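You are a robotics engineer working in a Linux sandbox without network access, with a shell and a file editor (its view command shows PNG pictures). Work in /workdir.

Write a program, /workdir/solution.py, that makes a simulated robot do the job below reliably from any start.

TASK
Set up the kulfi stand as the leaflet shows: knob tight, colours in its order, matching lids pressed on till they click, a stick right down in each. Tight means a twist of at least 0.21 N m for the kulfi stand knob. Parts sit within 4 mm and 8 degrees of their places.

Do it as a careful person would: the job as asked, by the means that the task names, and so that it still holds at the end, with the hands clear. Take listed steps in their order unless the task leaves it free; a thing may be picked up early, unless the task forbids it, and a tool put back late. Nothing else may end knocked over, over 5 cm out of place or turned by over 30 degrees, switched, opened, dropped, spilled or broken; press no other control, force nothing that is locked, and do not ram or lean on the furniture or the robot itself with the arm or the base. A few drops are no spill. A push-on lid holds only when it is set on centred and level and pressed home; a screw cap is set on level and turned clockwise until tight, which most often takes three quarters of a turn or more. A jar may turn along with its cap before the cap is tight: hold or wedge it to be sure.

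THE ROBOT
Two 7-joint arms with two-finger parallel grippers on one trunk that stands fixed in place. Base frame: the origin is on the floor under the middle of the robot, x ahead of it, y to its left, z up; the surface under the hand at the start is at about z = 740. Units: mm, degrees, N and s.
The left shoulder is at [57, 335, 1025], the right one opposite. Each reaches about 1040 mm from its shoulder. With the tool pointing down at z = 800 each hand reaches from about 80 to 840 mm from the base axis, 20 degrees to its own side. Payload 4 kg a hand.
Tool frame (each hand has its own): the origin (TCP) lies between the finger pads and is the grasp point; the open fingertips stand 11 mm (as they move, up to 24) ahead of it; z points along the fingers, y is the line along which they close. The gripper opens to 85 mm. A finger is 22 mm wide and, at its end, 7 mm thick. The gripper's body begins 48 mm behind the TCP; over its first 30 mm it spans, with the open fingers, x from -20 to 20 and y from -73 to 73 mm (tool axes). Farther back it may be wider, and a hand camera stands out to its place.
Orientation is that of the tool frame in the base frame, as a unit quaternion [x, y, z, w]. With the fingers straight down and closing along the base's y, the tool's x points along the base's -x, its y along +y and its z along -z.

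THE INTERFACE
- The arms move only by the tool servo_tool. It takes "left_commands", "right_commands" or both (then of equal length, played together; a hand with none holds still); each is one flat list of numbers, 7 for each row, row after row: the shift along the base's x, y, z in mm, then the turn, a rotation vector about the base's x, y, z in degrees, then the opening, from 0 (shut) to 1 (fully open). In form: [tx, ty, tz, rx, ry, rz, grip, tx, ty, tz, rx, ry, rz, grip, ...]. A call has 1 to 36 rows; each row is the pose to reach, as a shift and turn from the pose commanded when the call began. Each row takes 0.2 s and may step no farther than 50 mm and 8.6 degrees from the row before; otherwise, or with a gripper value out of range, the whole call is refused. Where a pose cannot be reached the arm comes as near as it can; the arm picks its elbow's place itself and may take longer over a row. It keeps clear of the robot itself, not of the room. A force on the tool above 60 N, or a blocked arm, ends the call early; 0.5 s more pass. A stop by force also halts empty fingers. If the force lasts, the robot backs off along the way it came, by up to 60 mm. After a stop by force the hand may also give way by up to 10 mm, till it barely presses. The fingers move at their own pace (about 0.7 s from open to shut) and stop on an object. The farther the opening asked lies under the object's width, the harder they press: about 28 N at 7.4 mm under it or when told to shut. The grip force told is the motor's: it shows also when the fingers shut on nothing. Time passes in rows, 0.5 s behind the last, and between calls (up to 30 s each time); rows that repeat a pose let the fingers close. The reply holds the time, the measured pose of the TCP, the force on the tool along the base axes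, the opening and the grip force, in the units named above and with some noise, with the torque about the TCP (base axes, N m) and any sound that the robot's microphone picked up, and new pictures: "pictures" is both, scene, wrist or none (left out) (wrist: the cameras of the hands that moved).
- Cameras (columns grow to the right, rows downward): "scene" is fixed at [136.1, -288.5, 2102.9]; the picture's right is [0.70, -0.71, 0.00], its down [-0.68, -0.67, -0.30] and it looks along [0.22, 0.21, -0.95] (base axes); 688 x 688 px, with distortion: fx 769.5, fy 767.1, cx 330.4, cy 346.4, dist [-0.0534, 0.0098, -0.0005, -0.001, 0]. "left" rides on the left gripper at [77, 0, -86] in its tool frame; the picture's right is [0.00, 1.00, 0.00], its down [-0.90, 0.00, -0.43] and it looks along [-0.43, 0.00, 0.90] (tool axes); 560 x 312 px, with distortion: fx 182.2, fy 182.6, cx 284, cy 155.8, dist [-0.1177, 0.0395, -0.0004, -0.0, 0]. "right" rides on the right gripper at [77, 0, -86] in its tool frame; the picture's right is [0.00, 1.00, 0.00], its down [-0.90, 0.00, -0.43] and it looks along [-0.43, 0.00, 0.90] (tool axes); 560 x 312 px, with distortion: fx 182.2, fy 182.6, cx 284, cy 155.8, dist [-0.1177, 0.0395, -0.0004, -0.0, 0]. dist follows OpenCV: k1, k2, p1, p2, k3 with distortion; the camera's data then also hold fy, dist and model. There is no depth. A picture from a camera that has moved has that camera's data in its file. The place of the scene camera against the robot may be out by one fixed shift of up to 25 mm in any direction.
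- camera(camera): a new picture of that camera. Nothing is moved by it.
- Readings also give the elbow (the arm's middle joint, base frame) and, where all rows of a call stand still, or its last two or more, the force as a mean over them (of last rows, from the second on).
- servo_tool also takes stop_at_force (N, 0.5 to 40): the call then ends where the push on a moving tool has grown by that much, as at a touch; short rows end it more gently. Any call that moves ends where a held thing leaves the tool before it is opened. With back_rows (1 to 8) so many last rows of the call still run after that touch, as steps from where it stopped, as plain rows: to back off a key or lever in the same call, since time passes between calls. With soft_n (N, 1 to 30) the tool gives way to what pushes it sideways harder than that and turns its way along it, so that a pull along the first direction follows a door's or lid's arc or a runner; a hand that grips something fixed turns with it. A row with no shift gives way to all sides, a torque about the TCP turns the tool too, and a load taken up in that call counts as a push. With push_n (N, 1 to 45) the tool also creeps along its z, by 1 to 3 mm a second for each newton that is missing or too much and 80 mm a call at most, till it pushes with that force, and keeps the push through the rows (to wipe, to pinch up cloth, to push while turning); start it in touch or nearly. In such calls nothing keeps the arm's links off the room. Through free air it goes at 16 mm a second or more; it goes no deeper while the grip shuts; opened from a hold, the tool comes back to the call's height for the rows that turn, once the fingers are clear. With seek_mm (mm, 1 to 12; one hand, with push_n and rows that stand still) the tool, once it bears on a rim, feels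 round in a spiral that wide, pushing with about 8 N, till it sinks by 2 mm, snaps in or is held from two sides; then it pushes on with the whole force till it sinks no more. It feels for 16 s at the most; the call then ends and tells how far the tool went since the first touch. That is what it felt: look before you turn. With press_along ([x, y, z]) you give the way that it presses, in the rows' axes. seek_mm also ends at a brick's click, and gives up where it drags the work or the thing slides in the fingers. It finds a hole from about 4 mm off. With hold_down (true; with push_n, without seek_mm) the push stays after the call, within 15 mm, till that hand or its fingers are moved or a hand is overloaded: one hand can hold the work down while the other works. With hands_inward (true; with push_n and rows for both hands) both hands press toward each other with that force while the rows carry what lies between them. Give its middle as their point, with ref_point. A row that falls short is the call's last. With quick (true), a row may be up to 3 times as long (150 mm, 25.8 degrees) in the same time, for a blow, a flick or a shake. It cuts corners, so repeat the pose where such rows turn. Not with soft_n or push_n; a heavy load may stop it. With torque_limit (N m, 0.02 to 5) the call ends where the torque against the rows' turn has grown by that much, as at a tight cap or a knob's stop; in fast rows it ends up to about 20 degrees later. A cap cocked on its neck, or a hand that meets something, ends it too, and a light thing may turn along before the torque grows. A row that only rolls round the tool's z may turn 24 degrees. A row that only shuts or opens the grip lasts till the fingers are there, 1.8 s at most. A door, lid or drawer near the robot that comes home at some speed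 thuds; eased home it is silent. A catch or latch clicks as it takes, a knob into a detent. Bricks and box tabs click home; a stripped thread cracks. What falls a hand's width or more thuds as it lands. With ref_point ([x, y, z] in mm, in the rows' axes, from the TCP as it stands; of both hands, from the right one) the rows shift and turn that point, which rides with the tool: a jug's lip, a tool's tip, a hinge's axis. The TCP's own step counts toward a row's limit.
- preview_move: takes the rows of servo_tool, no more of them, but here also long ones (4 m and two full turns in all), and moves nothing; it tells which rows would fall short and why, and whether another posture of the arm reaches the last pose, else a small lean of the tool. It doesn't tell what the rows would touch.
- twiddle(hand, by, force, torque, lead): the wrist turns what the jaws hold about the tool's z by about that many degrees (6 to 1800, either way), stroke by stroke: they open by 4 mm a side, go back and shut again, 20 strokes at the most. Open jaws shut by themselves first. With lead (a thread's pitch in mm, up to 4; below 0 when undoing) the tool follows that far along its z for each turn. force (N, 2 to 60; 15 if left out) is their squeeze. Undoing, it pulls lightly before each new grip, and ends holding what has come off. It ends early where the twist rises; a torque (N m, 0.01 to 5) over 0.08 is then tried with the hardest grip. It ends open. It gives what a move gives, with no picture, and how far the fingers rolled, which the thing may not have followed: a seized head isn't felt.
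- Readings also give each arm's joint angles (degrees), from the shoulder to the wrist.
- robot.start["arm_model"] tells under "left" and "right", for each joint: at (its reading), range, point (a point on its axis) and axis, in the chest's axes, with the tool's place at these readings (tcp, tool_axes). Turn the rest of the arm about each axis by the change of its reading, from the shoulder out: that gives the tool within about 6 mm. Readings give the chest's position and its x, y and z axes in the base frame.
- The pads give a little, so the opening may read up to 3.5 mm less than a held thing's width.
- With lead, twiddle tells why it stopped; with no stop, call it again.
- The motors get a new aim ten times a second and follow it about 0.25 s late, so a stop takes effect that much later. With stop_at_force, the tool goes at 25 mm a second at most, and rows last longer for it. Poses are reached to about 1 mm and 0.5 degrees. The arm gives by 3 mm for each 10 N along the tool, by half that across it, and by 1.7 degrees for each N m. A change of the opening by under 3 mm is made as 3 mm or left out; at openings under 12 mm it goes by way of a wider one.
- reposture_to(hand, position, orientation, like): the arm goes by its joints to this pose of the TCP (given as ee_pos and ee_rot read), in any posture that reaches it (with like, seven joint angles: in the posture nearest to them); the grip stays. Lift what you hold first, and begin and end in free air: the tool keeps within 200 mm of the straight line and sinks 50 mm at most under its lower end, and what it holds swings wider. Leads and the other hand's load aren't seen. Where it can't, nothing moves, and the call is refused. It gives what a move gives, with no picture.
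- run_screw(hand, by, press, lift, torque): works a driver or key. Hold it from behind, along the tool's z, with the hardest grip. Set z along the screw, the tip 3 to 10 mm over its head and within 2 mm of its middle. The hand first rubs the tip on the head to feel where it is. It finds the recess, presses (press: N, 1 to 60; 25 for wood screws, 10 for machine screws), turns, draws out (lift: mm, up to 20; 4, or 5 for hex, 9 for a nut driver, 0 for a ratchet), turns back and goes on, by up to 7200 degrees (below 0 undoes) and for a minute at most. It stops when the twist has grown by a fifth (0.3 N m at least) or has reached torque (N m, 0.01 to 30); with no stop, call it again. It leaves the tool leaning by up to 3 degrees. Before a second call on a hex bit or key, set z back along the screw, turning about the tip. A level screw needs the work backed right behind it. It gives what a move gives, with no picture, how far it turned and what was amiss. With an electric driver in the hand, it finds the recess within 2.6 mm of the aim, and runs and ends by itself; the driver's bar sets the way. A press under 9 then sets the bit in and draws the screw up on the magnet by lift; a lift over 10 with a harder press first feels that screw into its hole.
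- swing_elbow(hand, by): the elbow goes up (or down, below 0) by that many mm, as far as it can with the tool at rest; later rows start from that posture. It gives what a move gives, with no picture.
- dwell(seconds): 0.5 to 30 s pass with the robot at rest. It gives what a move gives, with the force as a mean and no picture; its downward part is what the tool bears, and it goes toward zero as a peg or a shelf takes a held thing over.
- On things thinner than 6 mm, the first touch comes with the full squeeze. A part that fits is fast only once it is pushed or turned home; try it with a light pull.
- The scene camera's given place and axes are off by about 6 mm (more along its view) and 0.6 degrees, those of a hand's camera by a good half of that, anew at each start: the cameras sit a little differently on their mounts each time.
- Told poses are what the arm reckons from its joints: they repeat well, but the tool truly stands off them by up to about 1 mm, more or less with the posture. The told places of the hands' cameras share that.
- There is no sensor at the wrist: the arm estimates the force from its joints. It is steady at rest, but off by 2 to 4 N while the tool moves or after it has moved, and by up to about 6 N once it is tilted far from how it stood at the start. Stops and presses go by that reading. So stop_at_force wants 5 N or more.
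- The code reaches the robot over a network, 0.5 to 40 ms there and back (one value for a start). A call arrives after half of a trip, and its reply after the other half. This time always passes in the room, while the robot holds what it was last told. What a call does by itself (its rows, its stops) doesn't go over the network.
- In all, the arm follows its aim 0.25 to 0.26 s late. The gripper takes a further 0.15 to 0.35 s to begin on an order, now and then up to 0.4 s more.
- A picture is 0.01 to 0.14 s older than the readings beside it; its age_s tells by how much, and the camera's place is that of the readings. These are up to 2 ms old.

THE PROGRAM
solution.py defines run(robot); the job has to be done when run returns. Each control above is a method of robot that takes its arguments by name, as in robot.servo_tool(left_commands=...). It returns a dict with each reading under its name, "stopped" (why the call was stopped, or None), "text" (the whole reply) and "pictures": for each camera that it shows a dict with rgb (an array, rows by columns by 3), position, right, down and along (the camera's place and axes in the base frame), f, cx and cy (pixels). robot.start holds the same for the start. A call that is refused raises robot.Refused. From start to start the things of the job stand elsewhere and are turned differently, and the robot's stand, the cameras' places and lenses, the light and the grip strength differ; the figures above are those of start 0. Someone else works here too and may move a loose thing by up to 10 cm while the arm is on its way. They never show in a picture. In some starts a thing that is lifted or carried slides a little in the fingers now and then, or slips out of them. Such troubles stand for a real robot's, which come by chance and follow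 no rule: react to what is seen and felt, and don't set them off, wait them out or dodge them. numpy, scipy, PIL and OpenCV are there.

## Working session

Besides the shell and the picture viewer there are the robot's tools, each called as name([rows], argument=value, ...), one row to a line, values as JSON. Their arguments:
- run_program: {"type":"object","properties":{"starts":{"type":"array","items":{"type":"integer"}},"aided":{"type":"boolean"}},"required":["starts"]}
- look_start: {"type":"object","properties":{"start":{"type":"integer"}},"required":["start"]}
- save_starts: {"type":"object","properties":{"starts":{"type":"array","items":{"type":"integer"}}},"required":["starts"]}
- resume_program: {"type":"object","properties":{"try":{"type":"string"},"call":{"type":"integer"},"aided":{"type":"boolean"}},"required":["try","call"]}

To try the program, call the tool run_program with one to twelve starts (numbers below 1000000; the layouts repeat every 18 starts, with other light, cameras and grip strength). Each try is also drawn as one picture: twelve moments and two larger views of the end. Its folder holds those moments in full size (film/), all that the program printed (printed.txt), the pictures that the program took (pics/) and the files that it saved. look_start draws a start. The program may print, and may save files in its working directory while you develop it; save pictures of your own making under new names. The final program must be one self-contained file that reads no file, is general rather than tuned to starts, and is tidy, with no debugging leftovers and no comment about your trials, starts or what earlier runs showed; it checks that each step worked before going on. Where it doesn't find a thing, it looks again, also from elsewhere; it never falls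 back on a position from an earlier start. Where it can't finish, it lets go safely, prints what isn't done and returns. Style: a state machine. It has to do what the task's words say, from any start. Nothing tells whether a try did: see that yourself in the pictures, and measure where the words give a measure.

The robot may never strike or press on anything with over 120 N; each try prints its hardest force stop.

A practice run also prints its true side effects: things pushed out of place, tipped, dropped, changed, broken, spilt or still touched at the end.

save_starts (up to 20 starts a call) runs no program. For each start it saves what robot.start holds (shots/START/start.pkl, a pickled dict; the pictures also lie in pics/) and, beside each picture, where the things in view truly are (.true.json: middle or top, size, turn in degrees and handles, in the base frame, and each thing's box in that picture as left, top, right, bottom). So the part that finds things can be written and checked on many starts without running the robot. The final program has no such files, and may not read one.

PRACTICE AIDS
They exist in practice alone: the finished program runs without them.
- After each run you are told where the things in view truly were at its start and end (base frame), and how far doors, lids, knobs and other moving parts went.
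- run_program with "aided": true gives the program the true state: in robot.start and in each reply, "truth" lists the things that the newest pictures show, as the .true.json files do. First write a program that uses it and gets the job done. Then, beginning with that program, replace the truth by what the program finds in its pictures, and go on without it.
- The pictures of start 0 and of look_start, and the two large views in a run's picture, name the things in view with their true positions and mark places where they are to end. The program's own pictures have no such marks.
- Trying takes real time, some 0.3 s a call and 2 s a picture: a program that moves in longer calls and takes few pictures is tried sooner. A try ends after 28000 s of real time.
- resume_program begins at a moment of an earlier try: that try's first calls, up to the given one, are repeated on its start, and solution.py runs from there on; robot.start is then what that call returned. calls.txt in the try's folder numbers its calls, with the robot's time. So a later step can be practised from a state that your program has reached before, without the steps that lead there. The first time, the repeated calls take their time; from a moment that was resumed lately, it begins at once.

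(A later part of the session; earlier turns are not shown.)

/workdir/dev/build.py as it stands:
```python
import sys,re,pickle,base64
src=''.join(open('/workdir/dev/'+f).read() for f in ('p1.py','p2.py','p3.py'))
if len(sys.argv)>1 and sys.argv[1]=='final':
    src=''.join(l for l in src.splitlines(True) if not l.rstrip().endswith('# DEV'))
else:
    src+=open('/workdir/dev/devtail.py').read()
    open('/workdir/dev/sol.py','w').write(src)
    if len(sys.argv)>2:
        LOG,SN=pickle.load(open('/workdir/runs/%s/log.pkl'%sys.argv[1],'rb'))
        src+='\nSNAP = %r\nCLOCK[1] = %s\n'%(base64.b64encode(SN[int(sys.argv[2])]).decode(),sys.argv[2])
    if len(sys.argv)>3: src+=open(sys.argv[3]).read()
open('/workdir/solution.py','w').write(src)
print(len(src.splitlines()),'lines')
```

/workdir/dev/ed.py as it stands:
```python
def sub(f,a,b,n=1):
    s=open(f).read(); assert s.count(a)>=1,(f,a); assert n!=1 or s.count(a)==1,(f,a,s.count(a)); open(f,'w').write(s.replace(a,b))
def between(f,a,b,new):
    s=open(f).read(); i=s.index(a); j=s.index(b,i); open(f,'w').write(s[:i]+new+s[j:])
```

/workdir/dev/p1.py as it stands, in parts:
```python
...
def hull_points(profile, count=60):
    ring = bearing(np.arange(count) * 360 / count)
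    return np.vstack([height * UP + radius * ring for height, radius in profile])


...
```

```bash
cd /workdir/dev; sed -n 255,280p p2.py; cat w4.py; cat x7.py; cat nt.sh
```

```text
    @property
    def pose(self):
        closing, fingers = self.turn.as_matrix().T[1:]
        ahead = self.azimuth(self.place)
        heading = ahead + wrap(math.degrees(math.atan2(closing[0], -closing[1])) - ahead)
        return Pose(self.place, heading, math.degrees(math.atan2(fingers @ bearing(heading), -fingers[2])))

    @property
    def limbs(self):
        """Convex bodies that enclose the upper arm, the forearm and the hand."""
        joints = [self.shoulder, self.reading('elbow'), self.carry(-WRIST_TO_TCP * UP), self.carry(-50 * UP)]
        ball = hull_points(((-70, 45), (0, 80), (70, 45)), 12)
        return [np.vstack([first + ball, second + ball]) for first, second in zip(joints, joints[1:])]

    def carry(self, points):
        """Where these points of the tool frame lie now."""
        return self.place + self.turn.apply(points)

    def points(self, opening):
        """Points on the hand and its load, in the tool frame."""
        return np.vstack([finger_points(max(opening, self.width)), HOUSING] + ([self.hold.points] if self.hold else []))

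    def azimuth(self, place):
        return np.degrees(np.arctan2(place[..., 1] - self.shoulder[1], place[..., 0] - self.shoulder[0]))

from w2 import *
rob,job,lost=scene89(); T=job.table; NOTES.clear()
due=[x for x in T.loose if x.known and T.due_steps(x)]
things=[x for x in lost if x not in due] or due
print([(x.look,x.lie.name) for x in things],[(x.look,x.lie.name) for x in T.crowding(things)])
for th in (things,[lost[0]]):
    job.plan(th+T.crowding(th)); print(NOTES[-1])
ims=[]
for r in ('033_start91','033_start90','033_start89','033_start88'):
    rob,job=load(r,0,'HUNT'); LOG,_=pickle.load(open('/workdir/runs/%s/log.pkl'%r,'rb'))
    for h in job.hands: h.reply=[x for x in LOG if x[0]=='reposture_to' and x[1]['hand']==h.name][0][2]
    v=pview(job,r,5).hiding([l for h in job.hands for l in h.limbs]); im=np.clip(v.rgb[...,::-1],0,255).astype(np.uint8).copy()
    cv2.drawContours(im,cv2.findContours((v.hidden>0).astype(np.uint8),cv2.RETR_LIST,cv2.CHAIN_APPROX_NONE)[0],-1,(255,255,0),2); ims.append(cv2.resize(im,(344,344),interpolation=cv2.INTER_AREA))
cv2.imwrite('/tmp/a.png',np.hstack(ims))


ODDS = {'plate': 0, 'knob': 0.4, 'mould': 0.55, 'lid': 0.0, 'stick': 0}
LAST = 8
TRIED, ARMED, RNG = set(), [], []
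CAP[0] = 1400
_lift, _send, _complete = Job.lift, Hand.send, Job.complete


def lift(self):
    _lift(self)
    if not RNG: RNG.append(np.random.default_rng(int(self.robot.start['pictures']['scene']['rgb'].astype(int).sum()) % 100000))
    rng, hand, n = RNG[0], self.hand, len(self.table.done)
    kind = hand.hold.thing.kind
    ARMED.clear()
    if n in TRIED or not self.step: return
    TRIED.add(n)
    if rng.random() > ODDS[kind.name]: return
    if kind is KNOB:
        at = self.table.seat(MOULD, int(rng.integers(6)))
        self.travel(Pose(at * (1, 1, 0) + 885 * UP, hand.azimuth(at), 0))
        note('INJECT drop knob into hole')
        hand.release(85)
        raise Trouble('injected drop')
    ARMED.extend([rng.uniform(0.65, 1)] if rng.random() < 0.5 else [None, rng.uniform(0, 0.9)])


def send(self, rows, **options):
    if ARMED and self.hold:
        share, kind = ARMED.pop(0), self.hold.thing.kind
        if share is not None:
            rows = np.array(rows, float)
            k = int(share * len(rows))
            rows = rows[:k + 3]
            rows[k:, 6] = max(kind.width + 14, 24)
            _send(self, rows, **options)
            note('INJECT drop', kind.name, 'row', k, self.place)
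            if self.hold: self.release(kind.width + 14)
            raise Trouble('injected drop')
    return _send(self, rows, **options)


def complete(self):
    state = _complete(self)
    if len(self.table.done) >= LAST:
        self.table.open_steps = lambda: []
        return State.DONE
    return state


Job.lift, Hand.send, Job.complete = lift, send, complete
_stroke = Job.stroke
def stroke(self):
    _stroke(self)
    return True
Job.stroke = stroke
#!/bin/bash
# nt.sh RUN PATTERN [width]
grep -E "$2" /workdir/runs/$1/notes.txt | grep -v "injected drop" | sed 's/np.float64//g; s/Pose(place=array//; s/\.00//g; s/  */ /g; s/heading/h/; s/from.*holdlean/hl/; s/\(\.[0-9]\)[0-9]*/\1/g; s/stopped in row [0-9]* //; s/; the commanded pose.*//' | cut -c1-${3:-150}
```

```bash
cd /workdir/dev; sed -n 1,480p p3.py | grep -v "# DEV$"
```

```text
# ---------------------------------------------------------------------------------------------
# The job

SLOTS = range(6)            # the stand's holes, clockwise from the far left
PANELS = [[(kind, slot) for slot in slots]      # the leaflet's pictures in their order, each with its steps
          for kind, slots in ((PLATE, [None]), (KNOB, [None]), (MOULD, SLOTS[:3]), (MOULD, SLOTS[3:]), (LID, SLOTS),
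                              (STICK, SLOTS))]
STEPS = [step for panel in PANELS for step in panel]
SUPPORT = {LID: MOULD, STICK: LID}
BUILT_STAND = ((8, 87.6), (56, 87.9))
BUILT_MOULD = ((48, 18.2), (73, 21), (85, 21))
STAND_RINGS = ((TABLE + 10, 15.5), (TABLE + 10, 18))
PLATE_HOLES = ((TABLE + PLATE.seat + PLATE.height, HOLE_RADIUS),)
WORK_AREA = (290, 600)      # how far the parts may lie ahead of or behind the stand, and to either side
SIDE_ROOM = 740             # how far the hands may go to either side
ROOM_TO_FALL = 30           # how much wider than a thing the fingers open when they set it aside
BACK_OFF = 40               # how far they then draw back before they rise
THREAD_PITCH = 1.25
TIGHT = 0.3                 # over what is asked, as the reading is coarse
PATIENCE = 16               # entries into one state without a step being done
SEARCHES = 3                # surveys in a row for a part that does not turn up


class State(Enum):
    UNFOLD = auto()
    SURVEY = auto()
    HUNT = auto()
    FETCH = auto()
    PLACE = auto()
    CHECK_PLATE = auto()
    TIGHTEN = auto()
    CHECK_MOULD = auto()
    PRESS_LID = auto()
    PUSH_STICK = auto()
    SET_ASIDE = auto()
    CHECK_ALL = auto()
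    DONE = auto()
    GIVE_UP = auto()


FINISHING = {PLATE: State.CHECK_PLATE, KNOB: State.TIGHTEN, MOULD: State.CHECK_MOULD, LID: State.PRESS_LID,
             STICK: State.PUSH_STICK}


@dataclass
class Option:
    """A pose that a hand might take; for a pick also the thing, and the step it serves (None: it goes aside)."""
    cost: float
    hand: Hand
    pose: Pose
    thing: Thing = None
    step: tuple = None


class Table:
    """What is known to stand on the table, and how that is kept up to date from pictures."""

    def __init__(self):
        self.stand = self.rack = self.leaflet = self.order = None
        self.loose, self.done = [], set()
        self.first_scene = self.scene = None    # the fixed camera's first and latest pictures

    def look(self, kind, slot):
        return {PLATE: 'light', KNOB: 'dark', STICK: 'cane'}.get(kind) or self.order[slot]

    def seat(self, kind, slot):
        """Where the foot of a part belongs."""
        offset = 0 if slot is None else HOLE_CIRCLE * bearing(self.stand.yaw - 60 * slot)
        return self.stand.foot + offset + kind.seat * UP

    def open_steps(self, thing=None):
        """The steps still to do, or those of them that the thing would serve."""
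        return [step for step in STEPS if step not in self.done
                and (thing is None or (step[0], self.look(*step)) == (thing.kind, thing.look))]

    def due_steps(self, thing):
        """The steps that the thing would serve in the first panel that is not done."""
        panel = next(panel for panel in PANELS if not self.done.issuperset(panel))
        return [step for step in self.open_steps(thing) if step in panel]

    def built(self, steps):
        return [Thing(kind, self.look(kind, slot), self.seat(kind, slot)) for kind, slot in steps]

    def covers_knob(self, unless_seen):
        """Whether the knob has fallen through the plate; if it is lost, the answer is as given."""
        knob = next(thing for thing in self.loose if thing.kind is KNOB)
        under = level_distance(knob.middle, self.stand.foot) < 80 and knob.middle[2] < TABLE + PLATE.seat
        return under if knob.known else unless_seen

    def crowding(self, things):
        """The other small parts that stand so close to a stray among these that they may be in the fingers' way."""
        strays = [thing.points for thing in things if thing.lie is Lie.ASTRAY]
        return [other for other in self.loose if other.lie is Lie.READY and other.kind in (KNOB, MOULD, LID)
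                and other not in things and any(level_distance(points, other.foot).min() < 55 for points in strays)]

    def take_back(self, step):
        """Counts what a step has set as a part that has to go aside."""
        self.done.remove(step)
        self.loose += [replace(thing, lie=Lie.ASTRAY) for thing in self.built([step])]

    def rack_holes(self):
        return self.rack.place + self.rack.turn.apply([((k - 2.5) * RACK_PITCH, 0, -32) for k in range(6)])

    def posts(self, without=None, step=None):
        """Everything as upright posts (x, y, radius, top), but for one loose thing and what a step builds on."""
        if not self.stand:
            return np.zeros((1, 4))
        things = [self.stand] + [thing for thing in self.loose if thing.known and thing is not without]
        things += self.built(done for done in self.done if not step or done[1] is None or done[1] != step[1])
        posts = [post for thing in things for post in thing.posts]
        if not step or step[1] is not None:
            posts.append((*self.stand.foot[:2], 10, TABLE + PLATE.entry))
        if self.rack:
            posts += [(*hole[:2], 0.64 * RACK_WIDTH, RACK_TOP) for hole in self.rack_holes()]
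        if self.leaflet is not None:
            rows, top = np.linspace(self.leaflet[:2], self.leaflet[2:], 4), self.leaflet[3, 2]
            posts += [(x + 25, y, 28, min(z + 90, top)) for ends in rows for x, y, z in np.linspace(*ends, 13)]
        return np.array(posts)

    def free_feet(self, feet, thing):
        """Those of the places at which the thing would not stand in something else."""
        posts = self.posts(without=thing)
        return feet[clearance(feet[:, None], posts + (0, 0, 0, 100), 20) > 0.6 * min(thing.kind.radius, 25)]

    def free_spots(self, thing, side):
        """Some places well inside the table's edges on one side, each with the room that it leaves round the thing."""
        spots = grid(np.array([self.stand.foot[0], 240 * side, TABLE]), 100, 220, 20)
        room = clearance(spots[:, None], self.posts(without=thing) + (0, 0, 0, 200), 200) - thing.kind.size
        merit, chosen = np.minimum(room, 90) - level_distance(spots, np.array([560, 220 * side, 0])) / 10, []
        for _ in range(4):
            chosen.append(merit.argmax())
            merit[level_distance(spots, spots[chosen[-1]]) < 70] = -np.inf
        return spots[chosen], room[chosen]

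    def unexplained(self, views, look):
        """The views less the leaflet, the known things that have this look, and what the others stand in front of."""
        things = [thing for thing in self.loose if thing.known] + self.built(self.done)
        things += [self.stand] * (look != 'light')
        rack = self.rack.place + self.rack.turn.apply(np.vstack([RACK_FACE, RACK_FACE - (RACK_TOP - TABLE) * UP]))
        alike = [thing.points for thing in things if thing.look == look or (look, thing.look) == ('cane', 'yellow')]
        if look == 'dark':      # so are the plate's holes and the moulds' shadows
            hole = hull_points(((PLATE.height, HOLE_RADIUS),))
            alike += [self.seat(PLATE, slot) + hole for slot in SLOTS if self.done]
            alike += [thing.points for thing in self.loose if thing.kind is PLATE and thing.known]
            alike += [thing.foot + hull_points(((0, 22),)) for thing in things if thing.kind is MOULD]
        bodies = [rack] + [thing.points for thing in things]
        return [view.hiding(bodies, 1, wholly=False).hiding(alike + [self.leaflet], 1) for view in views]

    def locate(self, thing, view, reach):
        """Finds an upright thing anew within reach of where it was; tells whether it is there."""
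        feet = self.free_feet(grid(thing.foot, reach, reach, 4), thing)
        for match, foot in search([view], thing.kind.profile, thing.look, feet, count=2):
            fit = fit_outline([view], hull_points(thing.kind.profile), thing.look, foot)
            if min(match, fit.support) > 0.45 and match + fit.support > 1.1 and abs(fit.growth) < 1.2:
                thing.foot = fit.place
                if thing.kind is PLATE:
                    thing.yaw = pattern_yaw([view], fit.place, ((TABLE + PLATE.height, HOLE_RADIUS),))
                return True
        return False

    def locate_round(self, thing, view, reach):
        """Finds a thing, and those round it, anew; gives the farthest that one has moved, or None if it is gone."""
        before = {other: other.foot for other in self.loose if other.lie is Lie.READY}
        if thing.kind is STICK:
            found = self.locate_rack([view])
        else:
            found = self.locate(thing, view, 8) or self.locate(thing, view, reach)
        for other in before:
            if other is not thing and other.kind is not STICK and level_distance(other.foot, thing.foot) < 220:
                borne_out, in_view = outline_match(view, other.kind.profile, other.look, other.foot[None])[:, 0]
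                if in_view > 0.7 and borne_out < 0.2:
                    self.locate(other, view, reach)
        return max(level_distance(other.foot, foot) for other, foot in before.items()) if found else None

    def locate_rack(self, views):
        """Finds the rack anew, and the sticks in it along with it; tells whether it is in view."""
        known = self.rack
        rack = known and fit_outline(views, RACK_FACE, 'wood', known.place, known.turn, tilt=(0, 0, 5), reach=5)
        if not rack or rack.support < 0.55:
            rack = find_rack(views, self.stand.foot)
        if not rack or rack.support < (0.55 if len(views) == 1 else 0.3):
            return False
        if known and (rack.turn * known.turn.inv()).magnitude() > math.pi / 2:
            rack.turn = yawed(180) * rack.turn
        racked = [(thing, level_distance(self.rack_holes(), thing.foot).argmin()) for thing in self.loose
                  if thing.kind is STICK and thing.lie is Lie.READY]
        self.rack = rack
        for stick, hole in racked:
            stick.foot = self.rack_holes()[hole]
        return True

    def locate_stand(self, views):
        """Finds the stand anew; gives how far it has moved."""
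        profile, rings = (BUILT_STAND, PLATE_HOLES) if self.done else (STAND.profile, STAND_RINGS)
        bodies = [thing.foot + hull_points(BUILT_MOULD if thing.kind is MOULD else thing.kind.profile, 24)
                  for thing in self.built(self.done) if thing.kind is not PLATE]
        bare = [view.hiding(bodies) for view in views]
        fit = fit_outline(bare, hull_points(profile), 'light', self.stand.foot)
        if fit.support < 0.55:
            _, foot = search(views, profile, 'light', grid(self.stand.foot, 120, 120, 4))[0]
            bare = [view.hiding([body + foot - self.stand.foot for body in bodies]) for view in views]
            fit = fit_outline(bare, hull_points(profile), 'light', foot)
            if fit.support < 0.4:
                raise Trouble('the stand is not in sight')
        moved, self.stand.foot = level_distance(fit.place, self.stand.foot), fit.place
        filled = {self.stand.yaw - 60 * slot: self.order[slot] for kind, slot in self.done if kind is MOULD}
        if filled and (moved > 4 or len(filled) == len(SLOTS)):
            self.stand.yaw += colour_turn(views, self.stand.foot, filled)
        if len(filled) < len(SLOTS):
            self.stand.yaw += wrap(pattern_yaw(bare, fit.place, rings) - self.stand.yaw, 60)
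        return moved

    def locate_built(self, kind, slot, view):
        """The foot of the mould or lid in a slot, as the picture shows it; None if it is not there."""
        profile, colour = BUILT_MOULD if kind is MOULD else kind.profile, self.order[slot]
        for _, foot in search([view], profile, colour, grid(self.seat(kind, slot), 8, 8, 4)):
            fit = fit_outline([view], hull_points(profile), colour, foot)
            if fit.support > 0.5 and abs(fit.growth) < 1.2:
                return fit.place
        return None

    def take_stock(self, views):
        """Lists the loose parts: a part that is not seen upright counts as lost."""
        self.loose = [Thing(STICK, 'cane', hole) for hole in self.rack_holes()]
        needed = Counter((kind, self.look(kind, slot)) for kind, slot in STEPS if kind is not STICK)
        feet = grid(self.stand.foot * (1, 0, 1), *WORK_AREA, 4)
        for kind, look in sorted(needed, key=lambda entry: -entry[0].size):
            things = [Thing(kind, look, self.stand.foot, lie=Lie.LOST) for _ in range(needed[kind, look])]
            found = search(views, kind.profile, look, self.free_feet(feet, things[0]), count=len(things))
            for thing, (match, foot) in zip(things, found):
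                thing.foot, thing.lie = foot, Lie.READY if match > 0.5 else Lie.LOST
            self.loose += things

    def check_stock(self, views):
        """Counts as lost whatever is not seen upright in its place."""
        for thing in self.loose:
            if thing.lie is not Lie.READY:
                thing.lie = Lie.LOST
            elif thing.kind is not STICK:
                found = search(views, thing.kind.profile, thing.look, grid(thing.foot, 8, 8, 4))
                match, foot = found[0] if found else (0, None)
                thing.foot, thing.lie = (foot, Lie.READY) if match > 0.55 else (thing.foot, Lie.LOST)

    def guesses(self, thing, views):
        """Places at which to look for a lost thing, the likeliest first."""
        kind, centre = thing.kind, self.stand.foot * (1, 0, 1)
        scene, *views = self.unexplained([self.scene] + views, thing.look)
        found = [entry[:2] for entry in find_strays(views, kind, thing.look, centre, WORK_AREA, self.posts(), 4)]
        found = [(match - 0.3 * is_unchanged(self.scene, self.first_scene, place), place) for match, place in found]
        found += [(match, place) for match, place in find_new(scene, self.first_scene, kind, thing.look)
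                  if abs(place[0] - centre[0]) < WORK_AREA[0] + 50 and abs(place[1]) < SIDE_ROOM]
        found.append((0.55, thing.middle * (1, 1, 0) + (TABLE + 20) * UP))
        places = []
        for _, place in sorted(found, key=lambda entry: level_distance(entry[1], thing.middle) / 800 - entry[0]):
            if all(level_distance(place, other) > 60 for other in places):
                places.append(place)
        return places[:4]

    def find_standing(self, mould, views, place):
        """Where a mould stands upright near a place, on the table or in the stand, as (match, middle, axis)."""
        on_table = self.free_feet(grid(place * (1, 1, 0) + TABLE * UP, 88, 88, 4), mould)
        in_stand = np.array([self.seat(MOULD, slot) for slot in SLOTS])
        for profile, feet in ((MOULD.profile, on_table), (BUILT_MOULD, in_stand)):
            for match, foot in search(views, profile, mould.look, feet):
                fit = fit_outline(views, hull_points(profile), mould.look, foot)
                if min(match, fit.support) > 0.55 and abs(fit.growth) < 1.2:
                    yield (match + fit.support) / 2, fit.place + MOULD.height / 2 * UP, UP

    def make_out(self, thing, views, place):
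        """How well close views show a lost thing near a place, and how it lies: (match, middle, axis)."""
        kind, views, found = thing.kind, self.unexplained(views, thing.look), [(0.0, None, None)]
        if kind is MOULD:       # its pale filling makes it seem to lean when it stands
            found += self.find_standing(thing, views, place)
        for match, middle, axis in find_strays(views, kind, thing.look, place, (90, 90), self.posts(), 2):
            if kind in (PLATE, MOULD, LID):
                turn = Rotation.align_vectors([axis], [UP])[0]
                fit = fit_outline(views, hull_points(kind.profile) - kind.height / 2 * UP, thing.look, middle, turn,
                                  shift=(5, 5, 5), tilt=(8, 8, 0), frame=turn)
                if fit.support > 0.5:
                    match, middle, axis = match + (fit.support - 0.5) / 5, fit.place, fit.turn.apply(UP)
            if kind is STICK and abs(axis[2]) > 0.98 and level_distance(self.rack_holes(), middle).min() < 8:
                match += 0.25       # it shows poorly against the rack
            elif thing.look not in COLOURS and is_unchanged(self.scene, self.first_scene, middle):
                match -= 0.17
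            if kind is not PLATE or np.linalg.norm(middle - self.stand.foot) > 25:
                found.append((match, middle, axis))
        return max(found, key=lambda entry: entry[0])

    def enter(self, thing, middle, axis):
        """Notes how a thing lies, rounded to what is likely."""
        kind = thing.kind
        if kind in (PLATE, STICK) and axis[2] < 0:
            axis = -axis
        if max(kind.radius, 25) * math.hypot(*axis[:2]) < 5.5:
            axis = np.sign(axis[2]) * UP
        elif kind is STICK and axis[2] < 0.06:
            axis = unit(axis * (1, 1, 0))
        thing.put(middle, axis, Lie.ASTRAY)
        over_table = thing.points[:, 2].min() - (PLATE.height if kind is PLATE else 0) - TABLE
        on_table = over_table < 5 and level_distance(middle, self.stand.foot) > STAND.radius
        if on_table:
            thing.foot = thing.foot - over_table * UP
        if thing.tilt > 0:
            return
        if kind is STICK and level_distance(self.rack_holes(), middle).min() < 8:
            thing.foot, thing.lie = min(self.rack_holes(), key=lambda hole: level_distance(hole, middle)), Lie.READY
        elif kind is not STICK and on_table:
            thing.lie = Lie.READY

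    def step_under(self, thing):
        """The step on or in whose seat a thing stands upright, if any."""
        kind, height = thing.kind, thing.foot[2] - TABLE
        if thing.tilt < 6 and kind.seat - 12 < height < max(kind.entry - 8, kind.seat + 12):
            for step in self.open_steps(thing):
                if level_distance(self.seat(*step), thing.foot) < 7:
                    return step
        return None


class Job:
    """The state machine."""

    def __init__(self, robot):
        self.robot, self.table = robot, Table()
        self.hands = [Hand(robot, 'right'), Hand(robot, 'left')]
        self.hand = self.hands[0]
        self.scene_camera = Camera(robot.start['pictures']['scene'])
        self.stand_for = {}         # the stand as each hand measured it from four sides
        self.overview = []          # the pictures of the last survey
        self.part = self.step = None
        self.misses = []            # hands and poses that failed in this step
        self.searches = 0
        self.uncovered = False      # whether the plate was taken off to look for the knob
        self.entries = Counter()

    def run(self):
        actions = {State.UNFOLD: self.unfold, State.SURVEY: self.survey, State.HUNT: self.hunt, State.FETCH: self.fetch,
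                   State.PLACE: self.place, State.CHECK_PLATE: self.check_plate, State.TIGHTEN: self.tighten,
                   State.CHECK_MOULD: self.check_mould, State.PRESS_LID: self.press_lid,
                   State.PUSH_STICK: self.push_stick, State.SET_ASIDE: self.set_aside, State.CHECK_ALL: self.check_all}
        state = State.UNFOLD
        while state in actions:
            self.entries[state] += 1
            try:
                state = actions[state]() if self.entries[state] <= PATIENCE else State.GIVE_UP
            except (Trouble, self.robot.Refused) as trouble:
                print(f'{state.name}: {trouble}')
                state = State.SET_ASIDE
        self.finish()

    # Getting about

    def park(self):
        self.hand.follow(*self.route(self.hand.rest, self.hand.opening))
        self.hand.unfold()

    def use(self, hand):
        if hand is not self.hand:
            self.park()
            self.hand = hand

    def clear_height(self, start, goal, opening):
        """The lowest height of the TCP at which the hand and its load pass over everything."""
        path = start.toward(goal, np.linspace(0, 1, 41))
        points = (path.carry(self.hand.points(opening)) - path.place[:, None] * UP).reshape(-1, 3)
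        heights = np.full(len(points), OVER_ALL)
        for post in self.table.posts():
            if post[3] + 10 > OVER_ALL:
                heights = np.maximum(heights, (level_distance(points, post[:3]) < post[2] + 15) * (post[3] + 20))
        return (heights - points[:, 2]).max()

    def route(self, goal, opening):
        """Poses that rise, go across and come down to the goal, but no lower than all is clear."""
        start = self.hand.pose
        height = self.clear_height(start, goal, opening)
        lowest = goal.at_least(self.clear_height(goal, goal, opening))
        return ([start.at_least(height)] * bool(start.place[2] < height - 2) + [goal.at_least(height)]
                + [lowest] * bool(lowest.place[2] < height - 2))

    def travel(self, goal, opening=None):
        hand = self.hand
        opening = hand.opening if opening is None else opening
        if not hand.follow(*self.route(goal, opening), opening=opening, stride=35 if hand.hold else 45):
            raise Trouble('the hand was stopped on its way')
        hand.raise_elbow()

    def view(self):
        return self.hand.past_load(self.hand.view())

    # Choosing poses

    def awkwardness(self, hand, poses, opening, posts):
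        """For each pose, how hard it is to reach, to rise from it and to keep clear of the posts and the room."""
        fingers, housing = poses.carry(finger_points(opening)), poses.carry(HOUSING)
        wrist_gap = clearance(poses.carry(WRIST_AXIS), posts + (0, 0, WRIST_RADIUS, WRIST_RADIUS), 14)
        gaps = np.minimum.reduce([clearance(fingers, posts, 14), clearance(housing, posts, 14), wrist_gap,
                                  2 * (housing[..., 2].min(-1) - TABLE), SIDE_ROOM - np.abs(housing[..., 1]).max(-1)])
        return np.maximum(hand.strain(poses), hand.strain(poses.raised(110))) + 10 * (1 - gaps / 14) ** 2

    def easiest(self, options):
        """The cheapest option that the arm can reach and that is not like one that failed; takes up its hand."""
        def misses(option):
            return sum(hand is option.hand and pose.is_near(option.pose) for hand, pose in self.misses)

        options = sorted(options, key=lambda option: option.cost)[:200]
        for _ in range(PATIENCE if options else 0):
            best = min(options, key=lambda option: option.cost + 6 * misses(option))
            self.use(best.hand)
            if best.hand.can_reach(*self.route(best.pose, best.hand.opening), best.pose):
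                return best
            self.misses += [(best.hand, best.pose)] * 3
        raise Trouble('no pose is within reach')

    def picks(self, thing, hand):
        """The poses at which a thing is easiest to take, for each lean and inset."""
        kind, ready = thing.kind, thing.lie is Lie.READY
        leans = np.arange(-min(kind.lean, 20), kind.lean + 1, 5) if ready else np.arange(-45, 66, 5)
        insets, surcharges = np.array(((0, 0),) + kind.insets * (not ready), float).T
        inset, lean, heading = map(np.ravel, np.meshgrid(insets, leans, HEADINGS, indexing='ij'))
        poses = thing.grasp(heading, lean, inset)
        askew = np.degrees(np.arcsin(np.clip(bearing(heading + 90) @ thing.axis, -1, 1)))
        costs = self.awkwardness(hand, poses, kind.width + 14, self.table.posts(without=thing))
        costs += 30 * (clearance(poses.carry(HOUSING), thing.posts, 1) < 0) + (askew / 10) ** 2 + (lean / 60) ** 2
        costs += np.interp(inset, insets, surcharges)
        best = (costs <= np.roll(costs, 1)) & (costs <= np.roll(costs, -1)) & (costs < min(costs.min() + 15, 60))
        return [Option(costs[k], hand, poses[k], thing) for k in np.flatnonzero(best)]

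    def seatings(self, hand, hold, step, heading):
        """The poses at which a held thing stands on its seat, coming from this heading."""
        poses = hold.pose_for(self.table.seat(*step), HEADINGS)
        costs = self.awkwardness(hand, poses, step[0].width + 9, self.table.posts(hold.thing, step))
        return poses, costs + (hold.lean / 15) ** 2 + np.abs(HEADINGS - heading) / 200

    def restings(self, hand, hold):
        """The poses at which a held thing may be let go on a free spot: best upright, else easy to take again."""
        kind = hold.thing.kind
        spots, room = self.table.free_spots(hold.thing, hand.side)
        rests = {(wrap(hold.lean + sign * tilt), tilt, cost) for tilt, cost in kind.rests for sign in (1, -1)}
        choices = [(spot, heading, *rest) for spot in range(len(spots)) for heading in HEADINGS[::2]
                   for rest in rests if abs(rest[0]) < 86] or [(0, 0, 0, 0, 50)]
        spot, heading, lean, tilt, costs = np.array(choices, float).T
        spots, room = spots[spot.astype(int)], room[spot.astype(int)]
        poses = Pose(spots - attitude(heading, lean).apply(hold.middle), heading, lean)
        resting = TABLE + (PLATE.height if kind is PLATE else 0) - poses.carry(hold.points)[..., 2].min(1)
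        fall = np.maximum.reduce([TABLE + 6 - poses.carry(HOUSING)[..., 2].min(1),
                                  TABLE - poses.carry(finger_points(kind.width))[..., 2].min(1), resting]) - resting
        poses = poses.raised(resting + fall)
        posts, ahead = self.table.posts(without=hold.thing), hand.azimuth(spots)
        costs += np.maximum(*(self.awkwardness(hand, poses.withdrawn(back), kind.width + ROOM_TO_FALL, posts)
                              for back in (0, BACK_OFF)))
        rear = (kind is STICK) * (kind.pinch - kind.height / 2)
        again = (Pose(spots - rear * bearing(heading + turn) + 25 * UP, ahead + wrap(heading + turn - ahead), 58)
                 for turn in (0, 180))
        lying = tilt > (45 if kind is STICK else 80)
        costs += lying * np.minimum.reduce([self.awkwardness(hand, pose, kind.width + 14, posts) for pose in again])
        return poses, costs + 10 * np.maximum(1 - room / 50, 0) ** 2 + fall / 4 + (lean / 60) ** 2

    def ways(self, thing, hand):
        """The options for a hand to take a thing to a seat, the far ones first, or else aside."""
        table, kind, astray, options = self.table, thing.kind, thing.lie is Lie.ASTRAY, []
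        shoulder = self.hands[0].shoulder
        steps = sorted(table.due_steps(thing), key=lambda step: -level_distance(table.seat(*step), shoulder))
        by_edge = np.interp(table.stand.foot[0] - thing.middle[0], (150, 230), (0, 14))
```

```bash
cd /workdir/dev; sed -n 481,991p p3.py | grep -v "# DEV$"
```

```text
        urgency = 8 + by_edge if astray else 0 if steps else -10
        detour = level_distance(thing.foot, table.stand.foot) / 200 + 0.8 * (hand is not self.hand)
        for pick in self.picks(thing, hand):
            hold = Hold.taken(thing, pick.pose)
            cost = pick.cost + detour - urgency
            if astray or not steps:
                options.append(replace(pick, cost=cost + self.restings(hand, hold)[1].min() + 4 * thing.asides))
            if not astray or kind is STICK and abs(hold.lean) <= kind.lean and -hold.foot @ hold.axis > kind.pinch:
                for step in steps if astray else steps[:1]:
                    seating = self.seatings(hand, hold, step, pick.pose.heading)[1].min()
                    options.append(replace(pick, cost=cost + seating, step=step))
        return options

    def plan(self, things):
        """The easiest option to go on with one of the things."""
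        best = self.easiest([option for thing in things for hand in self.hands for option in self.ways(thing, hand)])
        return best

    def easiest_pose(self, poses, costs):
        return self.easiest([Option(costs[k], self.hand, poses[k]) for k in np.argsort(costs)[:200]]).pose

    # Looking for things

    def look_round(self):
        """Pictures of the whole table from both hands, each time from other places."""
        ahead = self.table.stand.foot[0] - 140 if self.table.stand else 420
        shift = (0, -40, 30)[(self.entries[State.SURVEY] - 1) % 3]
        views = []
        for hand in self.hands:
            self.use(hand)
            for aside in (330 - 2 * shift, 60 - shift):
                self.travel(Pose(np.array([ahead + shift, aside * hand.side, 1080]), 0, 20))
                views.append(hand.view())
            if hand not in self.stand_for:
                self.calibrate(views[-1])
        return views

    def calibrate(self, view):
        """Corrects the working hand's camera on the bare stand, seen from four sides."""
        hand = self.hand
        foot = find_discs([view], grid(np.array([550, 0, TABLE]), 250, 250, 5)).get(STAND)
        if foot is None:
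            raise Trouble('the stand is not in sight')
        views = [view]
        for swing, back in ((-95 * hand.side, 30), (0, 70), (95 * hand.side, 30)):
            heading = hand.azimuth(foot) + swing
            self.travel(Pose(foot + 175 * UP - back * bearing(heading), heading))
            views.append(hand.view())
        fit = fit_outline(views, hull_points(STAND.profile), 'light', foot, shift=(20, 20, 1), reach=8,
                          camera=hand.camera)
        if fit.support < 0.8:
            hand.camera.correct(np.zeros(6))
            raise Trouble('the stand did not keep its place')
        foot = fit.place * (1, 1, 0) + TABLE * UP
        self.stand_for[hand] = Thing(STAND, 'light', foot, wrap(pattern_yaw(views, foot, STAND_RINGS) - 30, 60) + 30)
        self.table.stand = replace(self.stand_for[hand])

    def align_scene(self, scene, views):
        """Corrects the scene camera on the stand and the plate, as the hands see them."""
        places = grid(self.table.stand.foot + (0, 100, 0), 300, 450, 5)
        discs = [(pictures, find_discs(pictures, places)) for pictures in ([scene], views)]
        if all(len(feet) == 2 for _, feet in discs):
            align(scene, *([fit_outline(pictures, hull_points(kind.profile), 'light', feet[kind]).place
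                            for kind in (STAND, PLATE)] for pictures, feet in discs))

    def look_closely(self, place):
        """Three pictures of a place, from different sides."""
        self.use(self.hands[int(place[1] > 0)])
        hand, views = self.hand, []
        poses = hand.vantage(place, *map(np.ravel, np.meshgrid(HEADINGS, (-10, 10, 25))), 250)
        eyes = poses.carry(hand.camera.place[None])[:, 0]
        costs = self.awkwardness(hand, poses, hand.opening, self.table.posts()) + (25 - poses.lean) / 20
        for _ in range(3):
            hand.follow(*self.route(self.easiest_pose(poses, costs), hand.opening))
            if hand.reply['stopped']:
                raise Trouble('the hand was stopped on its way')
            views.append(hand.view())
            costs += 8 * np.exp(-(level_distance(eyes, views[-1].eye) / 100) ** 2)
        return views

    def track_down(self, thing):
        """Looks for a lost thing where it may be; tells whether it is found."""
        least = {KNOB: 0.4, STICK: 0.55}.get(thing.kind, 0.5)
        best = (least, None, None)
        for place in self.table.guesses(thing, self.overview):
            found = self.table.make_out(thing, self.look_closely(place), place)
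            if 0.8 > found[0] > least - 0.1 and np.linalg.norm(found[1] - place) > 45:
                found = self.table.make_out(thing, self.look_closely(found[1]), found[1])
            best = max(best, found, key=lambda entry: entry[0])
            if best[0] > least + 0.1:
                break
        if best[1] is None:
            print(f'a {thing.kind.name} is not in sight')
            return False
        self.table.enter(thing, *best[1:])
        return True

    # Taking

    def sight(self, thing, heading, lean):
        """Finds the thing anew from above, and from nearer; tells whether the plan for it still holds."""
        hand, poise = self.hand, thing.kind.bite + 22
        moved = self.table.locate_round(thing, hand.view(), 120)
        if moved is None:
            self.travel(hand.vantage(thing.foot, heading, lean, 330))
            if self.table.locate_round(thing, hand.view(), 160) is None:
                thing.lie = Lie.LOST
                raise Trouble(f'the {thing.kind.name} is not where it was')
            self.travel(thing.grasp(heading, lean).raised(poise))
            moved = self.table.locate_round(thing, hand.view(), 8) or 0
        if moved < 10 and hand.place[2] > thing.grasp(heading, lean).place[2] + poise + 15:
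            hand.follow(thing.grasp(heading, lean).raised(poise))
            moved = self.table.locate_round(thing, hand.view(), 120) or 0
        return moved < 10

    def grasp(self, thing, goal):
        """Lowers the fingers round the thing and shuts them; tells whether they have it."""
        hand, kind, opening = self.hand, thing.kind, self.hand.opening
        hand.follow(goal.at_least(hand.place[2]))
        by_touch = 5 if kind is STICK and thing.lie is Lie.ASTRAY else 0
        left = hand.feel_down(goal.raised(-by_touch), slack=1.5 + 1.5 * by_touch) - by_touch
        if left < 4 and level_distance(goal.place, hand.place) < 4:
            hand.grip(0)
            girth = 2 * np.interp((goal.place - thing.foot) @ thing.axis, *zip(*kind.profile))
            if max(min(girth, kind.width) - 3.5, 3) < hand.width < kind.width + 3:
                hand.hold, hand.clicked = Hold.taken(thing, replace(goal, place=hand.place)), False
                thing.lie = Lie.HELD
                return True
            hand.grip(opening)
        hand.follow(hand.pose.raised(kind.bite + 22))
        return False

    def draw_out(self):
        """Draws what was taken along its axis till it is clear of the rims on the stand."""
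        hand, hold = self.hand, self.hand.hold
        line = hand.carry(hold.foot + np.linspace(0, hold.thing.kind.height, 20)[:, None] * hold.axis) + 4 * UP
        shifts = np.outer(sorted(range(-60, 61, 5), key=abs), unit(line[-1] - line[0])).clip((-60, -60, 0))
        rims = [post for thing in self.table.built(self.table.done) for post in thing.posts]
        shift = shifts[clearance(line + shifts[:, None], rims, 4).argmax()]
        if shift.any():
            hand.follow(replace(hand.pose, place=hand.place + shift + 3 * UP), stride=5, stop_at_force=10)

    def lift(self):
        """Raises what was taken; near the table's edge on a slope toward its middle, where there is room."""
        hand, posts = self.hand, self.table.posts()
        low, points = hand.pose.raised(10), hand.points(0)
        top = low.at_least(self.clear_height(low, low, 0))
        run = np.clip(self.table.stand.foot[0] - 50 - low.place[0], 0, 120)
        slopes = (replace(top, place=top.place + share * run * bearing(angle))
                  for share in (1, 0.5) for angle in (0, 20, -20, 40, -40, 60, -60))
        gap = clearance(low.carry(points), posts, 8) - 1
        top = next((goal for goal in slopes if hand.strain(goal) < 3
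                    and clearance(low.toward(goal, np.linspace(0, 1, 25)).carry(points), posts, 8).min() > gap), top)
        if not hand.follow(low, top, stride=35):
            raise Trouble('the hand was stopped as it rose')

    # Setting

    def measure_hold(self, least=0.0):
        """Looks how the thing sits in the fingers, and notes a slide of at least so much; gives the view past it."""
        hand, hold, view = self.hand, self.hand.hold, self.hand.view()
        kind, turn = hold.thing.kind, hand.turn * hold.turn
        if kind in (PLATE, MOULD, LID):
            pinch = hand.carry(hold.foot + kind.pinch * hold.axis)
            slides = [-depth * hold.axis for depth in np.arange(0, kind.bite, 4)] + [(4, 0, 0), (-4, 0, 0)]
            body = hull_points(kind.profile) - kind.pinch * UP
            fits = [fit_outline([view], body, hold.thing.look, pinch + hand.turn.apply(slide), turn,
                                shift=(1.5, 0.3, 1.5), tilt=(0.4, 1.5, 0), frame=hand.turn) for slide in slides]
            fit = max(fits, key=lambda fit: fit.support + 0.12 * (fit is fits[0]))
            foot = fit.place - fit.turn.apply(kind.pinch * UP)
            if fit.support > 0.5 and np.linalg.norm(foot - hand.carry(hold.foot)) >= least:
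                if kind is PLATE:
                    yaw = pattern_yaw([view], foot, ((foot[2] + kind.height, HOLE_RADIUS),))
                    fit.turn = yawed(yaw - fit.turn.as_euler('ZYX', degrees=True)[0]) * fit.turn
                hand.hold = Hold(hold.thing, hand.turn.inv().apply(foot - hand.place), hand.turn.inv() * fit.turn)
        return hand.past_load(view)

    def measure_tip(self, heading):
        """Holds the stick against the bare table, and looks where its two ends are."""
        hand, hold = self.hand, self.hand.hold
        lean = max(hold.lean, 0)
        sight = attitude(heading, lean).apply(hold.foot - hand.camera.place)
        midway = (hand.place + self.table.stand.foot) / 2 * (1, 1, 0) + (OVER_ALL + 50) * UP
        spots = grid(midway, 160, 160, 20)
        rays = spots[:, None] + np.linspace(0, 160, 17)[:, None] * sight / -sight[2]
        poses = Pose(spots - attitude(heading, lean).apply(hold.foot), heading, lean)
        costs = (level_distance(spots, midway) / 10 - clearance(rays, self.table.posts(), 35) + 2 * hand.strain(poses)
                 + np.maximum(self.table.stand.foot[0] - 150 - rays[:, -1, 0], 0))
        self.travel(self.easiest_pose(poses, costs / 2))
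        view, pinch = hand.view(), hold.foot + STICK.pinch * hold.axis
        slide = hand.read_slide(view) - hold.slide
        if abs(slide) > 2.5:
            hold.foot = hold.foot - slide * hold.axis
        pixel = find_tip(view, *hand.carry([pinch, hold.foot]))
        if pixel is not None:
            edge = view.onto_plane(pixel, hand.carry(hold.foot), hand.turn.apply(hold.axis))[0]
            tip = hand.turn.inv().apply(edge - hand.place) - STICK.radius * np.cross(hold.axis, (0, 1, 0))
            hand.hold = replace(hold, foot=tip, turn=Rotation.align_vectors([pinch - tip], [hold.axis])[0] * hold.turn)

    def find_seat(self, heading):
        """Carries the held part to the stand, and looks for what it is set on; gives where its foot belongs."""
        hand, table, (kind, slot) = self.hand, self.table, self.step
        for distance in (200, 200, 300, 200):
            aim = table.seat(kind, slot) + (kind.entry - kind.seat) * UP
            if kind is PLATE:       # it is so wide that the camera has to look past it
                aside = bearing(heading + 90)
                aim = table.stand.foot + math.copysign(180, aside @ (hand.place - aim)) * aside + 50 * UP
            self.travel(hand.vantage(aim, heading, hand.hold.lean, distance))
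            view = self.measure_hold()
            foot = table.locate_built(SUPPORT[kind], slot, view) if kind in SUPPORT else None
            if foot is not None:
                return foot + (kind.seat - SUPPORT[kind].seat) * UP
            if table.locate_stand([view]) < 10 and kind not in SUPPORT:
                if kind is PLATE and level_distance(table.stand.foot, self.stand_for[hand].foot) < 2.5:
                    table.stand = replace(self.stand_for[hand])
                return table.seat(kind, slot)
        raise Trouble(f'the place for the {kind.name} is not in sight')

    def seat_pose(self, foot, heading):
        """The pose, near this heading, at which the held part stands on a foot; the plate with its holes in line."""
        hold = self.hand.hold
        if hold.thing.kind is PLATE:
            held_yaw = (attitude(heading, hold.lean) * hold.turn).as_euler('ZYX', degrees=True)[0]
            heading += wrap(self.table.stand.yaw - held_yaw, 60)
        return hold.pose_for(foot, heading)

    def set_down(self, foot, heading):
        """Lowers the held part onto its seat, feeling for the way in if need be; tells whether it got there."""
        hand, (kind, slot) = self.hand, self.step
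        goal, poise = self.seat_pose(foot, heading), kind.entry - kind.seat + kind.bite + 6
        self.travel(goal.raised(poise))
        hand.follow(goal.raised(poise))
        view = self.measure_hold(least=1.5)
        lid = self.table.locate_built(LID, slot, view) if kind is STICK else None
        goal = self.seat_pose(foot if lid is None else lid + (STICK.seat - LID.seat) * UP, goal.heading)
        if not hand.follow(goal.raised(poise)) or level_distance(hand.place, goal.place) > 4:
            self.misses.append((hand, goal))
            return False
        left = hand.feel_down(goal.raised(-10), slack=12.5) - 10
        if left > kind.slack and kind is not STICK:     # a stick would only swivel in the fingers
            hand.send(np.zeros((3, 7)), push_n=8, seek_mm=4, press_along=[0, 0, -1])
            left = hand.feel_down(hand.pose.raised(goal.place[2] - 10 - hand.place[2]), slack=12.5) - 10
        return -6 < left <= kind.slack or hand.clicked

    def find_built(self):
        """The foot of the mould or lid just set, seen from two sides if need be."""
        hand, (kind, slot) = self.hand, self.step
        foot = self.table.locate_built(kind, slot, hand.view())
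        if foot is None:
            top = self.table.seat(kind, slot) + kind.height * UP
            ahead = hand.azimuth(top)
            self.travel(hand.vantage(top, ahead - math.copysign(50, hand.pose.heading - ahead), 0, 200))
            foot = self.table.locate_built(kind, slot, hand.view())
        if foot is None:
            raise Trouble(f'the {kind.name} is not in its place')
        return foot

    def touch_top(self, top, opening, poise):
        """Sets the fingertips on something from so far above; gives by how much it is higher than this point."""
        hand = self.hand
        headings, leans = map(np.ravel, np.meshgrid(HEADINGS, (0, 10, 20, 30)))
        by_edge = (leans > 0) & (self.part.kind is LID)
        tips = np.outer(by_edge, (-11, 0, 0)) + tip_reach(opening) * UP
        poses = Pose(top - attitude(headings, leans).apply(tips), headings, leans)
        costs = self.awkwardness(hand, poses, opening, self.table.posts(step=self.step))
        goal = self.easiest_pose(poses, costs + (leans / 12) ** 2 + np.abs(headings - hand.pose.heading) / 100)
        self.travel(goal.raised(poise + 10), opening)
        hand.follow(goal.raised(poise))
        return hand.feel_down(goal.raised(-8), slack=11) - 8

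    def stroke(self):
        """Turns the knob as far as the wrist goes, pressing so that the stand stays put; gives the twist it held."""
        hand, push, opening = self.hand, 10 * GIVE, KNOB.width + 10
        hand.grip(0)
        if abs(hand.width - KNOB.width) > 5:
            hand.grip(opening)
            raise Trouble('the knob is not on the stud')
        hand.send([[0, 0, -push, 0, 0, 0, 0]])
        ahead, before, twists = hand.azimuth(hand.place), hand.twist, []
        turns = np.arange(12, max(hand.pose.heading - ahead + 135, 13), 12)
        rows = [[0, 0, -THREAD_PITCH * turn / 360, 0, 0, -turn, 0] for turn in turns]
        stopped = hand.send(rows, torque_limit=0.35)['stopped']
        if stopped:
            hand.send([[0, 0, -push, 0, 0, 0, 0]])
        if stopped or hand.twist - before > TIGHT:
            for _ in range(3):
                hand.send([[0, 0, 0, 0, 0, -turn, 0] for turn in (2, 4, 4)])
                twists.append(hand.twist)
        hand.grip(opening)
        twist = np.mean(twists[1:]) - hand.twist if twists else 0.0
        back = 0 if twist > TIGHT else ahead + 130 - hand.pose.heading
        hand.send([[0, 0, push, 0, 0, turn, opening] for turn in np.linspace(0, back, 2 + int(abs(back) / 23))])
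        return twist

    def complete(self):
        self.table.loose.remove(self.part)
        self.table.done.add(self.step)
        self.entries.clear()
        self.misses.clear()
        return State.FETCH

    # The states

    def unfold(self):
        for hand in self.hands:
            hand.unfold()
        return State.SURVEY

    def survey(self):
        """Looks over the whole table: reads the leaflet, and takes or checks the stock."""
        table = self.table
        scene = View(self.robot.camera(camera='scene')['pictures']['scene'], self.scene_camera)
        scene = scene.hiding([limb for hand in self.hands for limb in hand.limbs])
        views = self.look_round()
        if not table.order:
            orders = Counter(filter(None, map(read_leaflet, views + [scene])))
            if not orders:
                raise Trouble('the leaflet is not legible')
            table.order = orders.most_common(1)[0][0]
        if table.loose:
            table.locate_stand(views)
        else:
            self.align_scene(scene, views)
        self.overview = views + [scene] * bool(self.scene_camera.correction.any())
        table.scene, table.first_scene = scene, table.first_scene or scene
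        table.leaflet = find_leaflet(self.overview, table.stand.foot)
        if not table.locate_rack(self.overview) and not table.rack:
            raise Trouble('the stick rack is not in sight')
        (table.check_stock if table.loose else table.take_stock)(self.overview)
        return State.HUNT

    def hunt(self):
        """Looks for the lost parts, the bulky ones first; a stick that was left in a lid is felt for."""
        lost = [thing for thing in self.table.loose if thing.lie is Lie.LOST]
        for thing in sorted(lost, key=lambda thing: (PLATE, MOULD, LID, KNOB, STICK).index(thing.kind)):
            placed = thing.kind is STICK and self.table.step_under(thing) or self.track_down(thing)
            if placed and self.table.step_under(thing):
                self.part, self.step, self.hand.clicked = thing, self.table.step_under(thing), False
                return FINISHING[thing.kind]
        if lost:
            self.park()
        return State.FETCH

    def fetch(self):
        """Takes a part for the next step of the leaflet, or one that has to go aside."""
        table = self.table
        if not table.open_steps():
            return State.CHECK_ALL
        kind = table.open_steps()[0][0]
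        due = [thing for thing in table.loose if thing.known and table.due_steps(thing)]
        if kind is KNOB and table.covers_knob(unless_seen=self.searches > 0 and not self.uncovered):
            self.uncovered = True
            table.take_back((PLATE, None))
        strays = [thing for thing in table.loose if thing.lie is Lie.ASTRAY and thing.kind is not STICK]
        things = [thing for thing in strays if thing not in due] or due
        self.searches = 0 if things else self.searches + 1
        if not things:
            return State.SET_ASIDE if self.searches < SEARCHES else State.GIVE_UP
        option = self.plan(things + table.crowding(things))
        thing, kind, heading, lean = option.thing, option.thing.kind, option.pose.heading, option.pose.lean
        ready = thing.lie is Lie.READY
        self.travel(option.pose.raised(kind.bite + 22), max(kind.width + 14, 24 * ready))
        if ready and not self.sight(thing, heading, lean):
            return State.FETCH
        if not self.grasp(thing, thing.grasp(heading, lean) if ready else option.pose):
            again = any(level_distance(pose.place, option.pose.place) < 20 for _, pose in self.misses)
            self.misses.append((self.hand, option.pose))
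            if ready and not again:
                return State.FETCH
            thing.lie = Lie.LOST
            raise Trouble(f'the {kind.name} could not be taken')
        self.part, self.step = thing, option.step
        if kind is STICK:
            self.hand.hold.slide = self.hand.read_slide(self.hand.view())
        if not ready:
            self.draw_out()
        self.lift()
        return State.PLACE if option.step else State.SET_ASIDE

    def place(self):
        """Brings the held part onto its seat, and lets go of it."""
        hand, kind = self.hand, self.part.kind
        for _ in range(3):
            heading = self.easiest_pose(*self.seatings(hand, hand.hold, self.step, hand.pose.heading)).heading
            if kind is STICK:
                self.measure_tip(heading)
            if self.set_down(self.find_seat(heading), heading):
                break
        else:
            raise Trouble(f'the {kind.name} does not go into its place')
        if kind.push:
            hand.press(kind.push)
        hand.release(kind.width + 9)
        hand.follow(hand.pose.raised(kind.bite + 45))
        return FINISHING[kind]

    def check_plate(self):
        """Sees that the plate's holes stand over the stand's rings; else it is taken off again."""
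        stand = self.table.stand
        turn = wrap(pattern_yaw([self.hand.view()], stand.foot, PLATE_HOLES) - stand.yaw, 60)
        if abs(turn) < 4:
            return self.complete()
        self.part.put(self.table.seat(*self.step) + PLATE.height / 2 * UP, UP, Lie.ASTRAY)
        return State.FETCH

    def tighten(self):
        """Turns the knob clockwise, stroke by stroke, till its twist is felt."""
        hand = self.hand
        seated = Thing(KNOB, 'dark', self.table.seat(*self.step))
        goal = seated.grasp(hand.azimuth(seated.foot) + 130, 0)
        self.travel(goal, KNOB.width + 14)
        if hand.feel_down(goal, slack=1.5) > 3:
            raise Trouble('the fingers do not get round the knob')
        for _ in range(16):
            twist = self.stroke()
            if twist > TIGHT:
                print(f'the knob is tight at {twist:.2f} N m')
                hand.follow(hand.pose.raised(55))
                return self.complete()
        raise Trouble('the knob does not come tight')

    def check_mould(self):
        if level_distance(self.find_built(), self.table.seat(*self.step)) > 8:
            raise Trouble('the mould leans in its hole')
        return self.complete()

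    def press_lid(self):
        """Presses a lid that has not clicked yet with the fingertips, on both sides of its collar."""
        hand = self.hand
        if not hand.clicked:
            foot = self.find_built()
            left = self.touch_top(foot + LID.height * UP, 26, 14)
            for force in (24, 36):
                if not hand.clicked:
                    hand.press(force)
            hand.follow(hand.pose.raised(40))
            if not hand.clicked:
                self.part.put(foot + (LID.height / 2 + np.clip(left, 0, 6)) * UP, UP, Lie.ASTRAY)
                return State.FETCH
        return self.complete()

    def push_stick(self):
        """Pushes the stick down by its top, and feels that this stands at the right height."""
        hand, seat = self.hand, self.table.seat(*self.step)
        poise = max(self.part.foot[2] - seat[2], 0) + 12
        left = self.touch_top(self.part.middle * (1, 1, 0) + (seat[2] + STICK.height) * UP, 0, poise)
        hand.follow(hand.pose.raised(poise + 25))
        if abs(left) > 4.5:
            self.part.foot = seat * (1, 1, 0) + TABLE * UP
            raise Trouble('the stick is not right down')
        return self.complete()

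    def set_aside(self):
        """Sets what is held down on a free spot, as upright as it can be, and brings the arm back to rest."""
        hand = self.hand
        if hand.hold:
            goal = self.easiest_pose(*self.restings(hand, hand.hold))
            self.travel(goal)
            hand.follow(goal.raised(25))
            hand.feel_down(goal.raised(-4), slack=8)
            thing = hand.hold.thing
            thing.asides += 1
            hand.release(thing.kind.width + ROOM_TO_FALL)
            hand.follow(hand.pose.withdrawn(BACK_OFF))
            self.misses.append((hand, goal))
        self.park()
        return State.SURVEY

    def check_all(self):
        """A last look at the stand: a slot that shows no lid of its colour counts as not done."""
        table = self.table
        views = self.look_closely(table.stand.foot + LID.seat * UP)
        table.locate_stand(views)
        for slot in SLOTS:
            if all(table.locate_built(LID, slot, view) is None for view in views):
                table.done -= {(kind, slot) for kind in (MOULD, LID, STICK)}
        return State.DONE

    def finish(self):
        try:
            self.set_aside()
        except (Trouble, self.robot.Refused) as trouble:
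            print(f'clearing the hands: {trouble}')
        missing = [kind.name if slot is None else f'{kind.name} {slot + 1}' for kind, slot in self.table.open_steps()]
        print('not done: ' + ', '.join(missing) if missing else 'the kulfi stand is set up')


def run(robot):
    Job(robot).run()
```

```bash
cd /workdir/dev; mkdir -p old/v28; cp p?.py old/v28/; python - <<'E'
from ed import *
sub('p2.py','hull_points(((-70, 45), (0, 80), (70, 45)), 12)','hull_points(((-50, 35), (0, 60), (50, 35)), 12)')
E
python build.py; python w4.py 2>&1 | tail -5 | cut -c1-250
```

```text
2140 lines
green 0.9289774039636725 [438.46 286.96 758.6 ] 95.02077225614714 85.60061083841532
yellow 0.9126926884129742 [512.66 361.5  758.46] 64.12165072985341 85.34638497188557
[('yellow', 'ASTRAY')] [('green', 'READY')]
   0.0 #0 plan mould green READY to 1 cost 5.12 left lean 10 heading -30.00 from [487.66 412.   740.  ] holdlean 10.00
   0.0 #0 plan mould green ASTRAY to ASIDE cost 1.82 left lean 0 heading 100.00 from [442.17 244.75 755.34] holdlean 85.58
```

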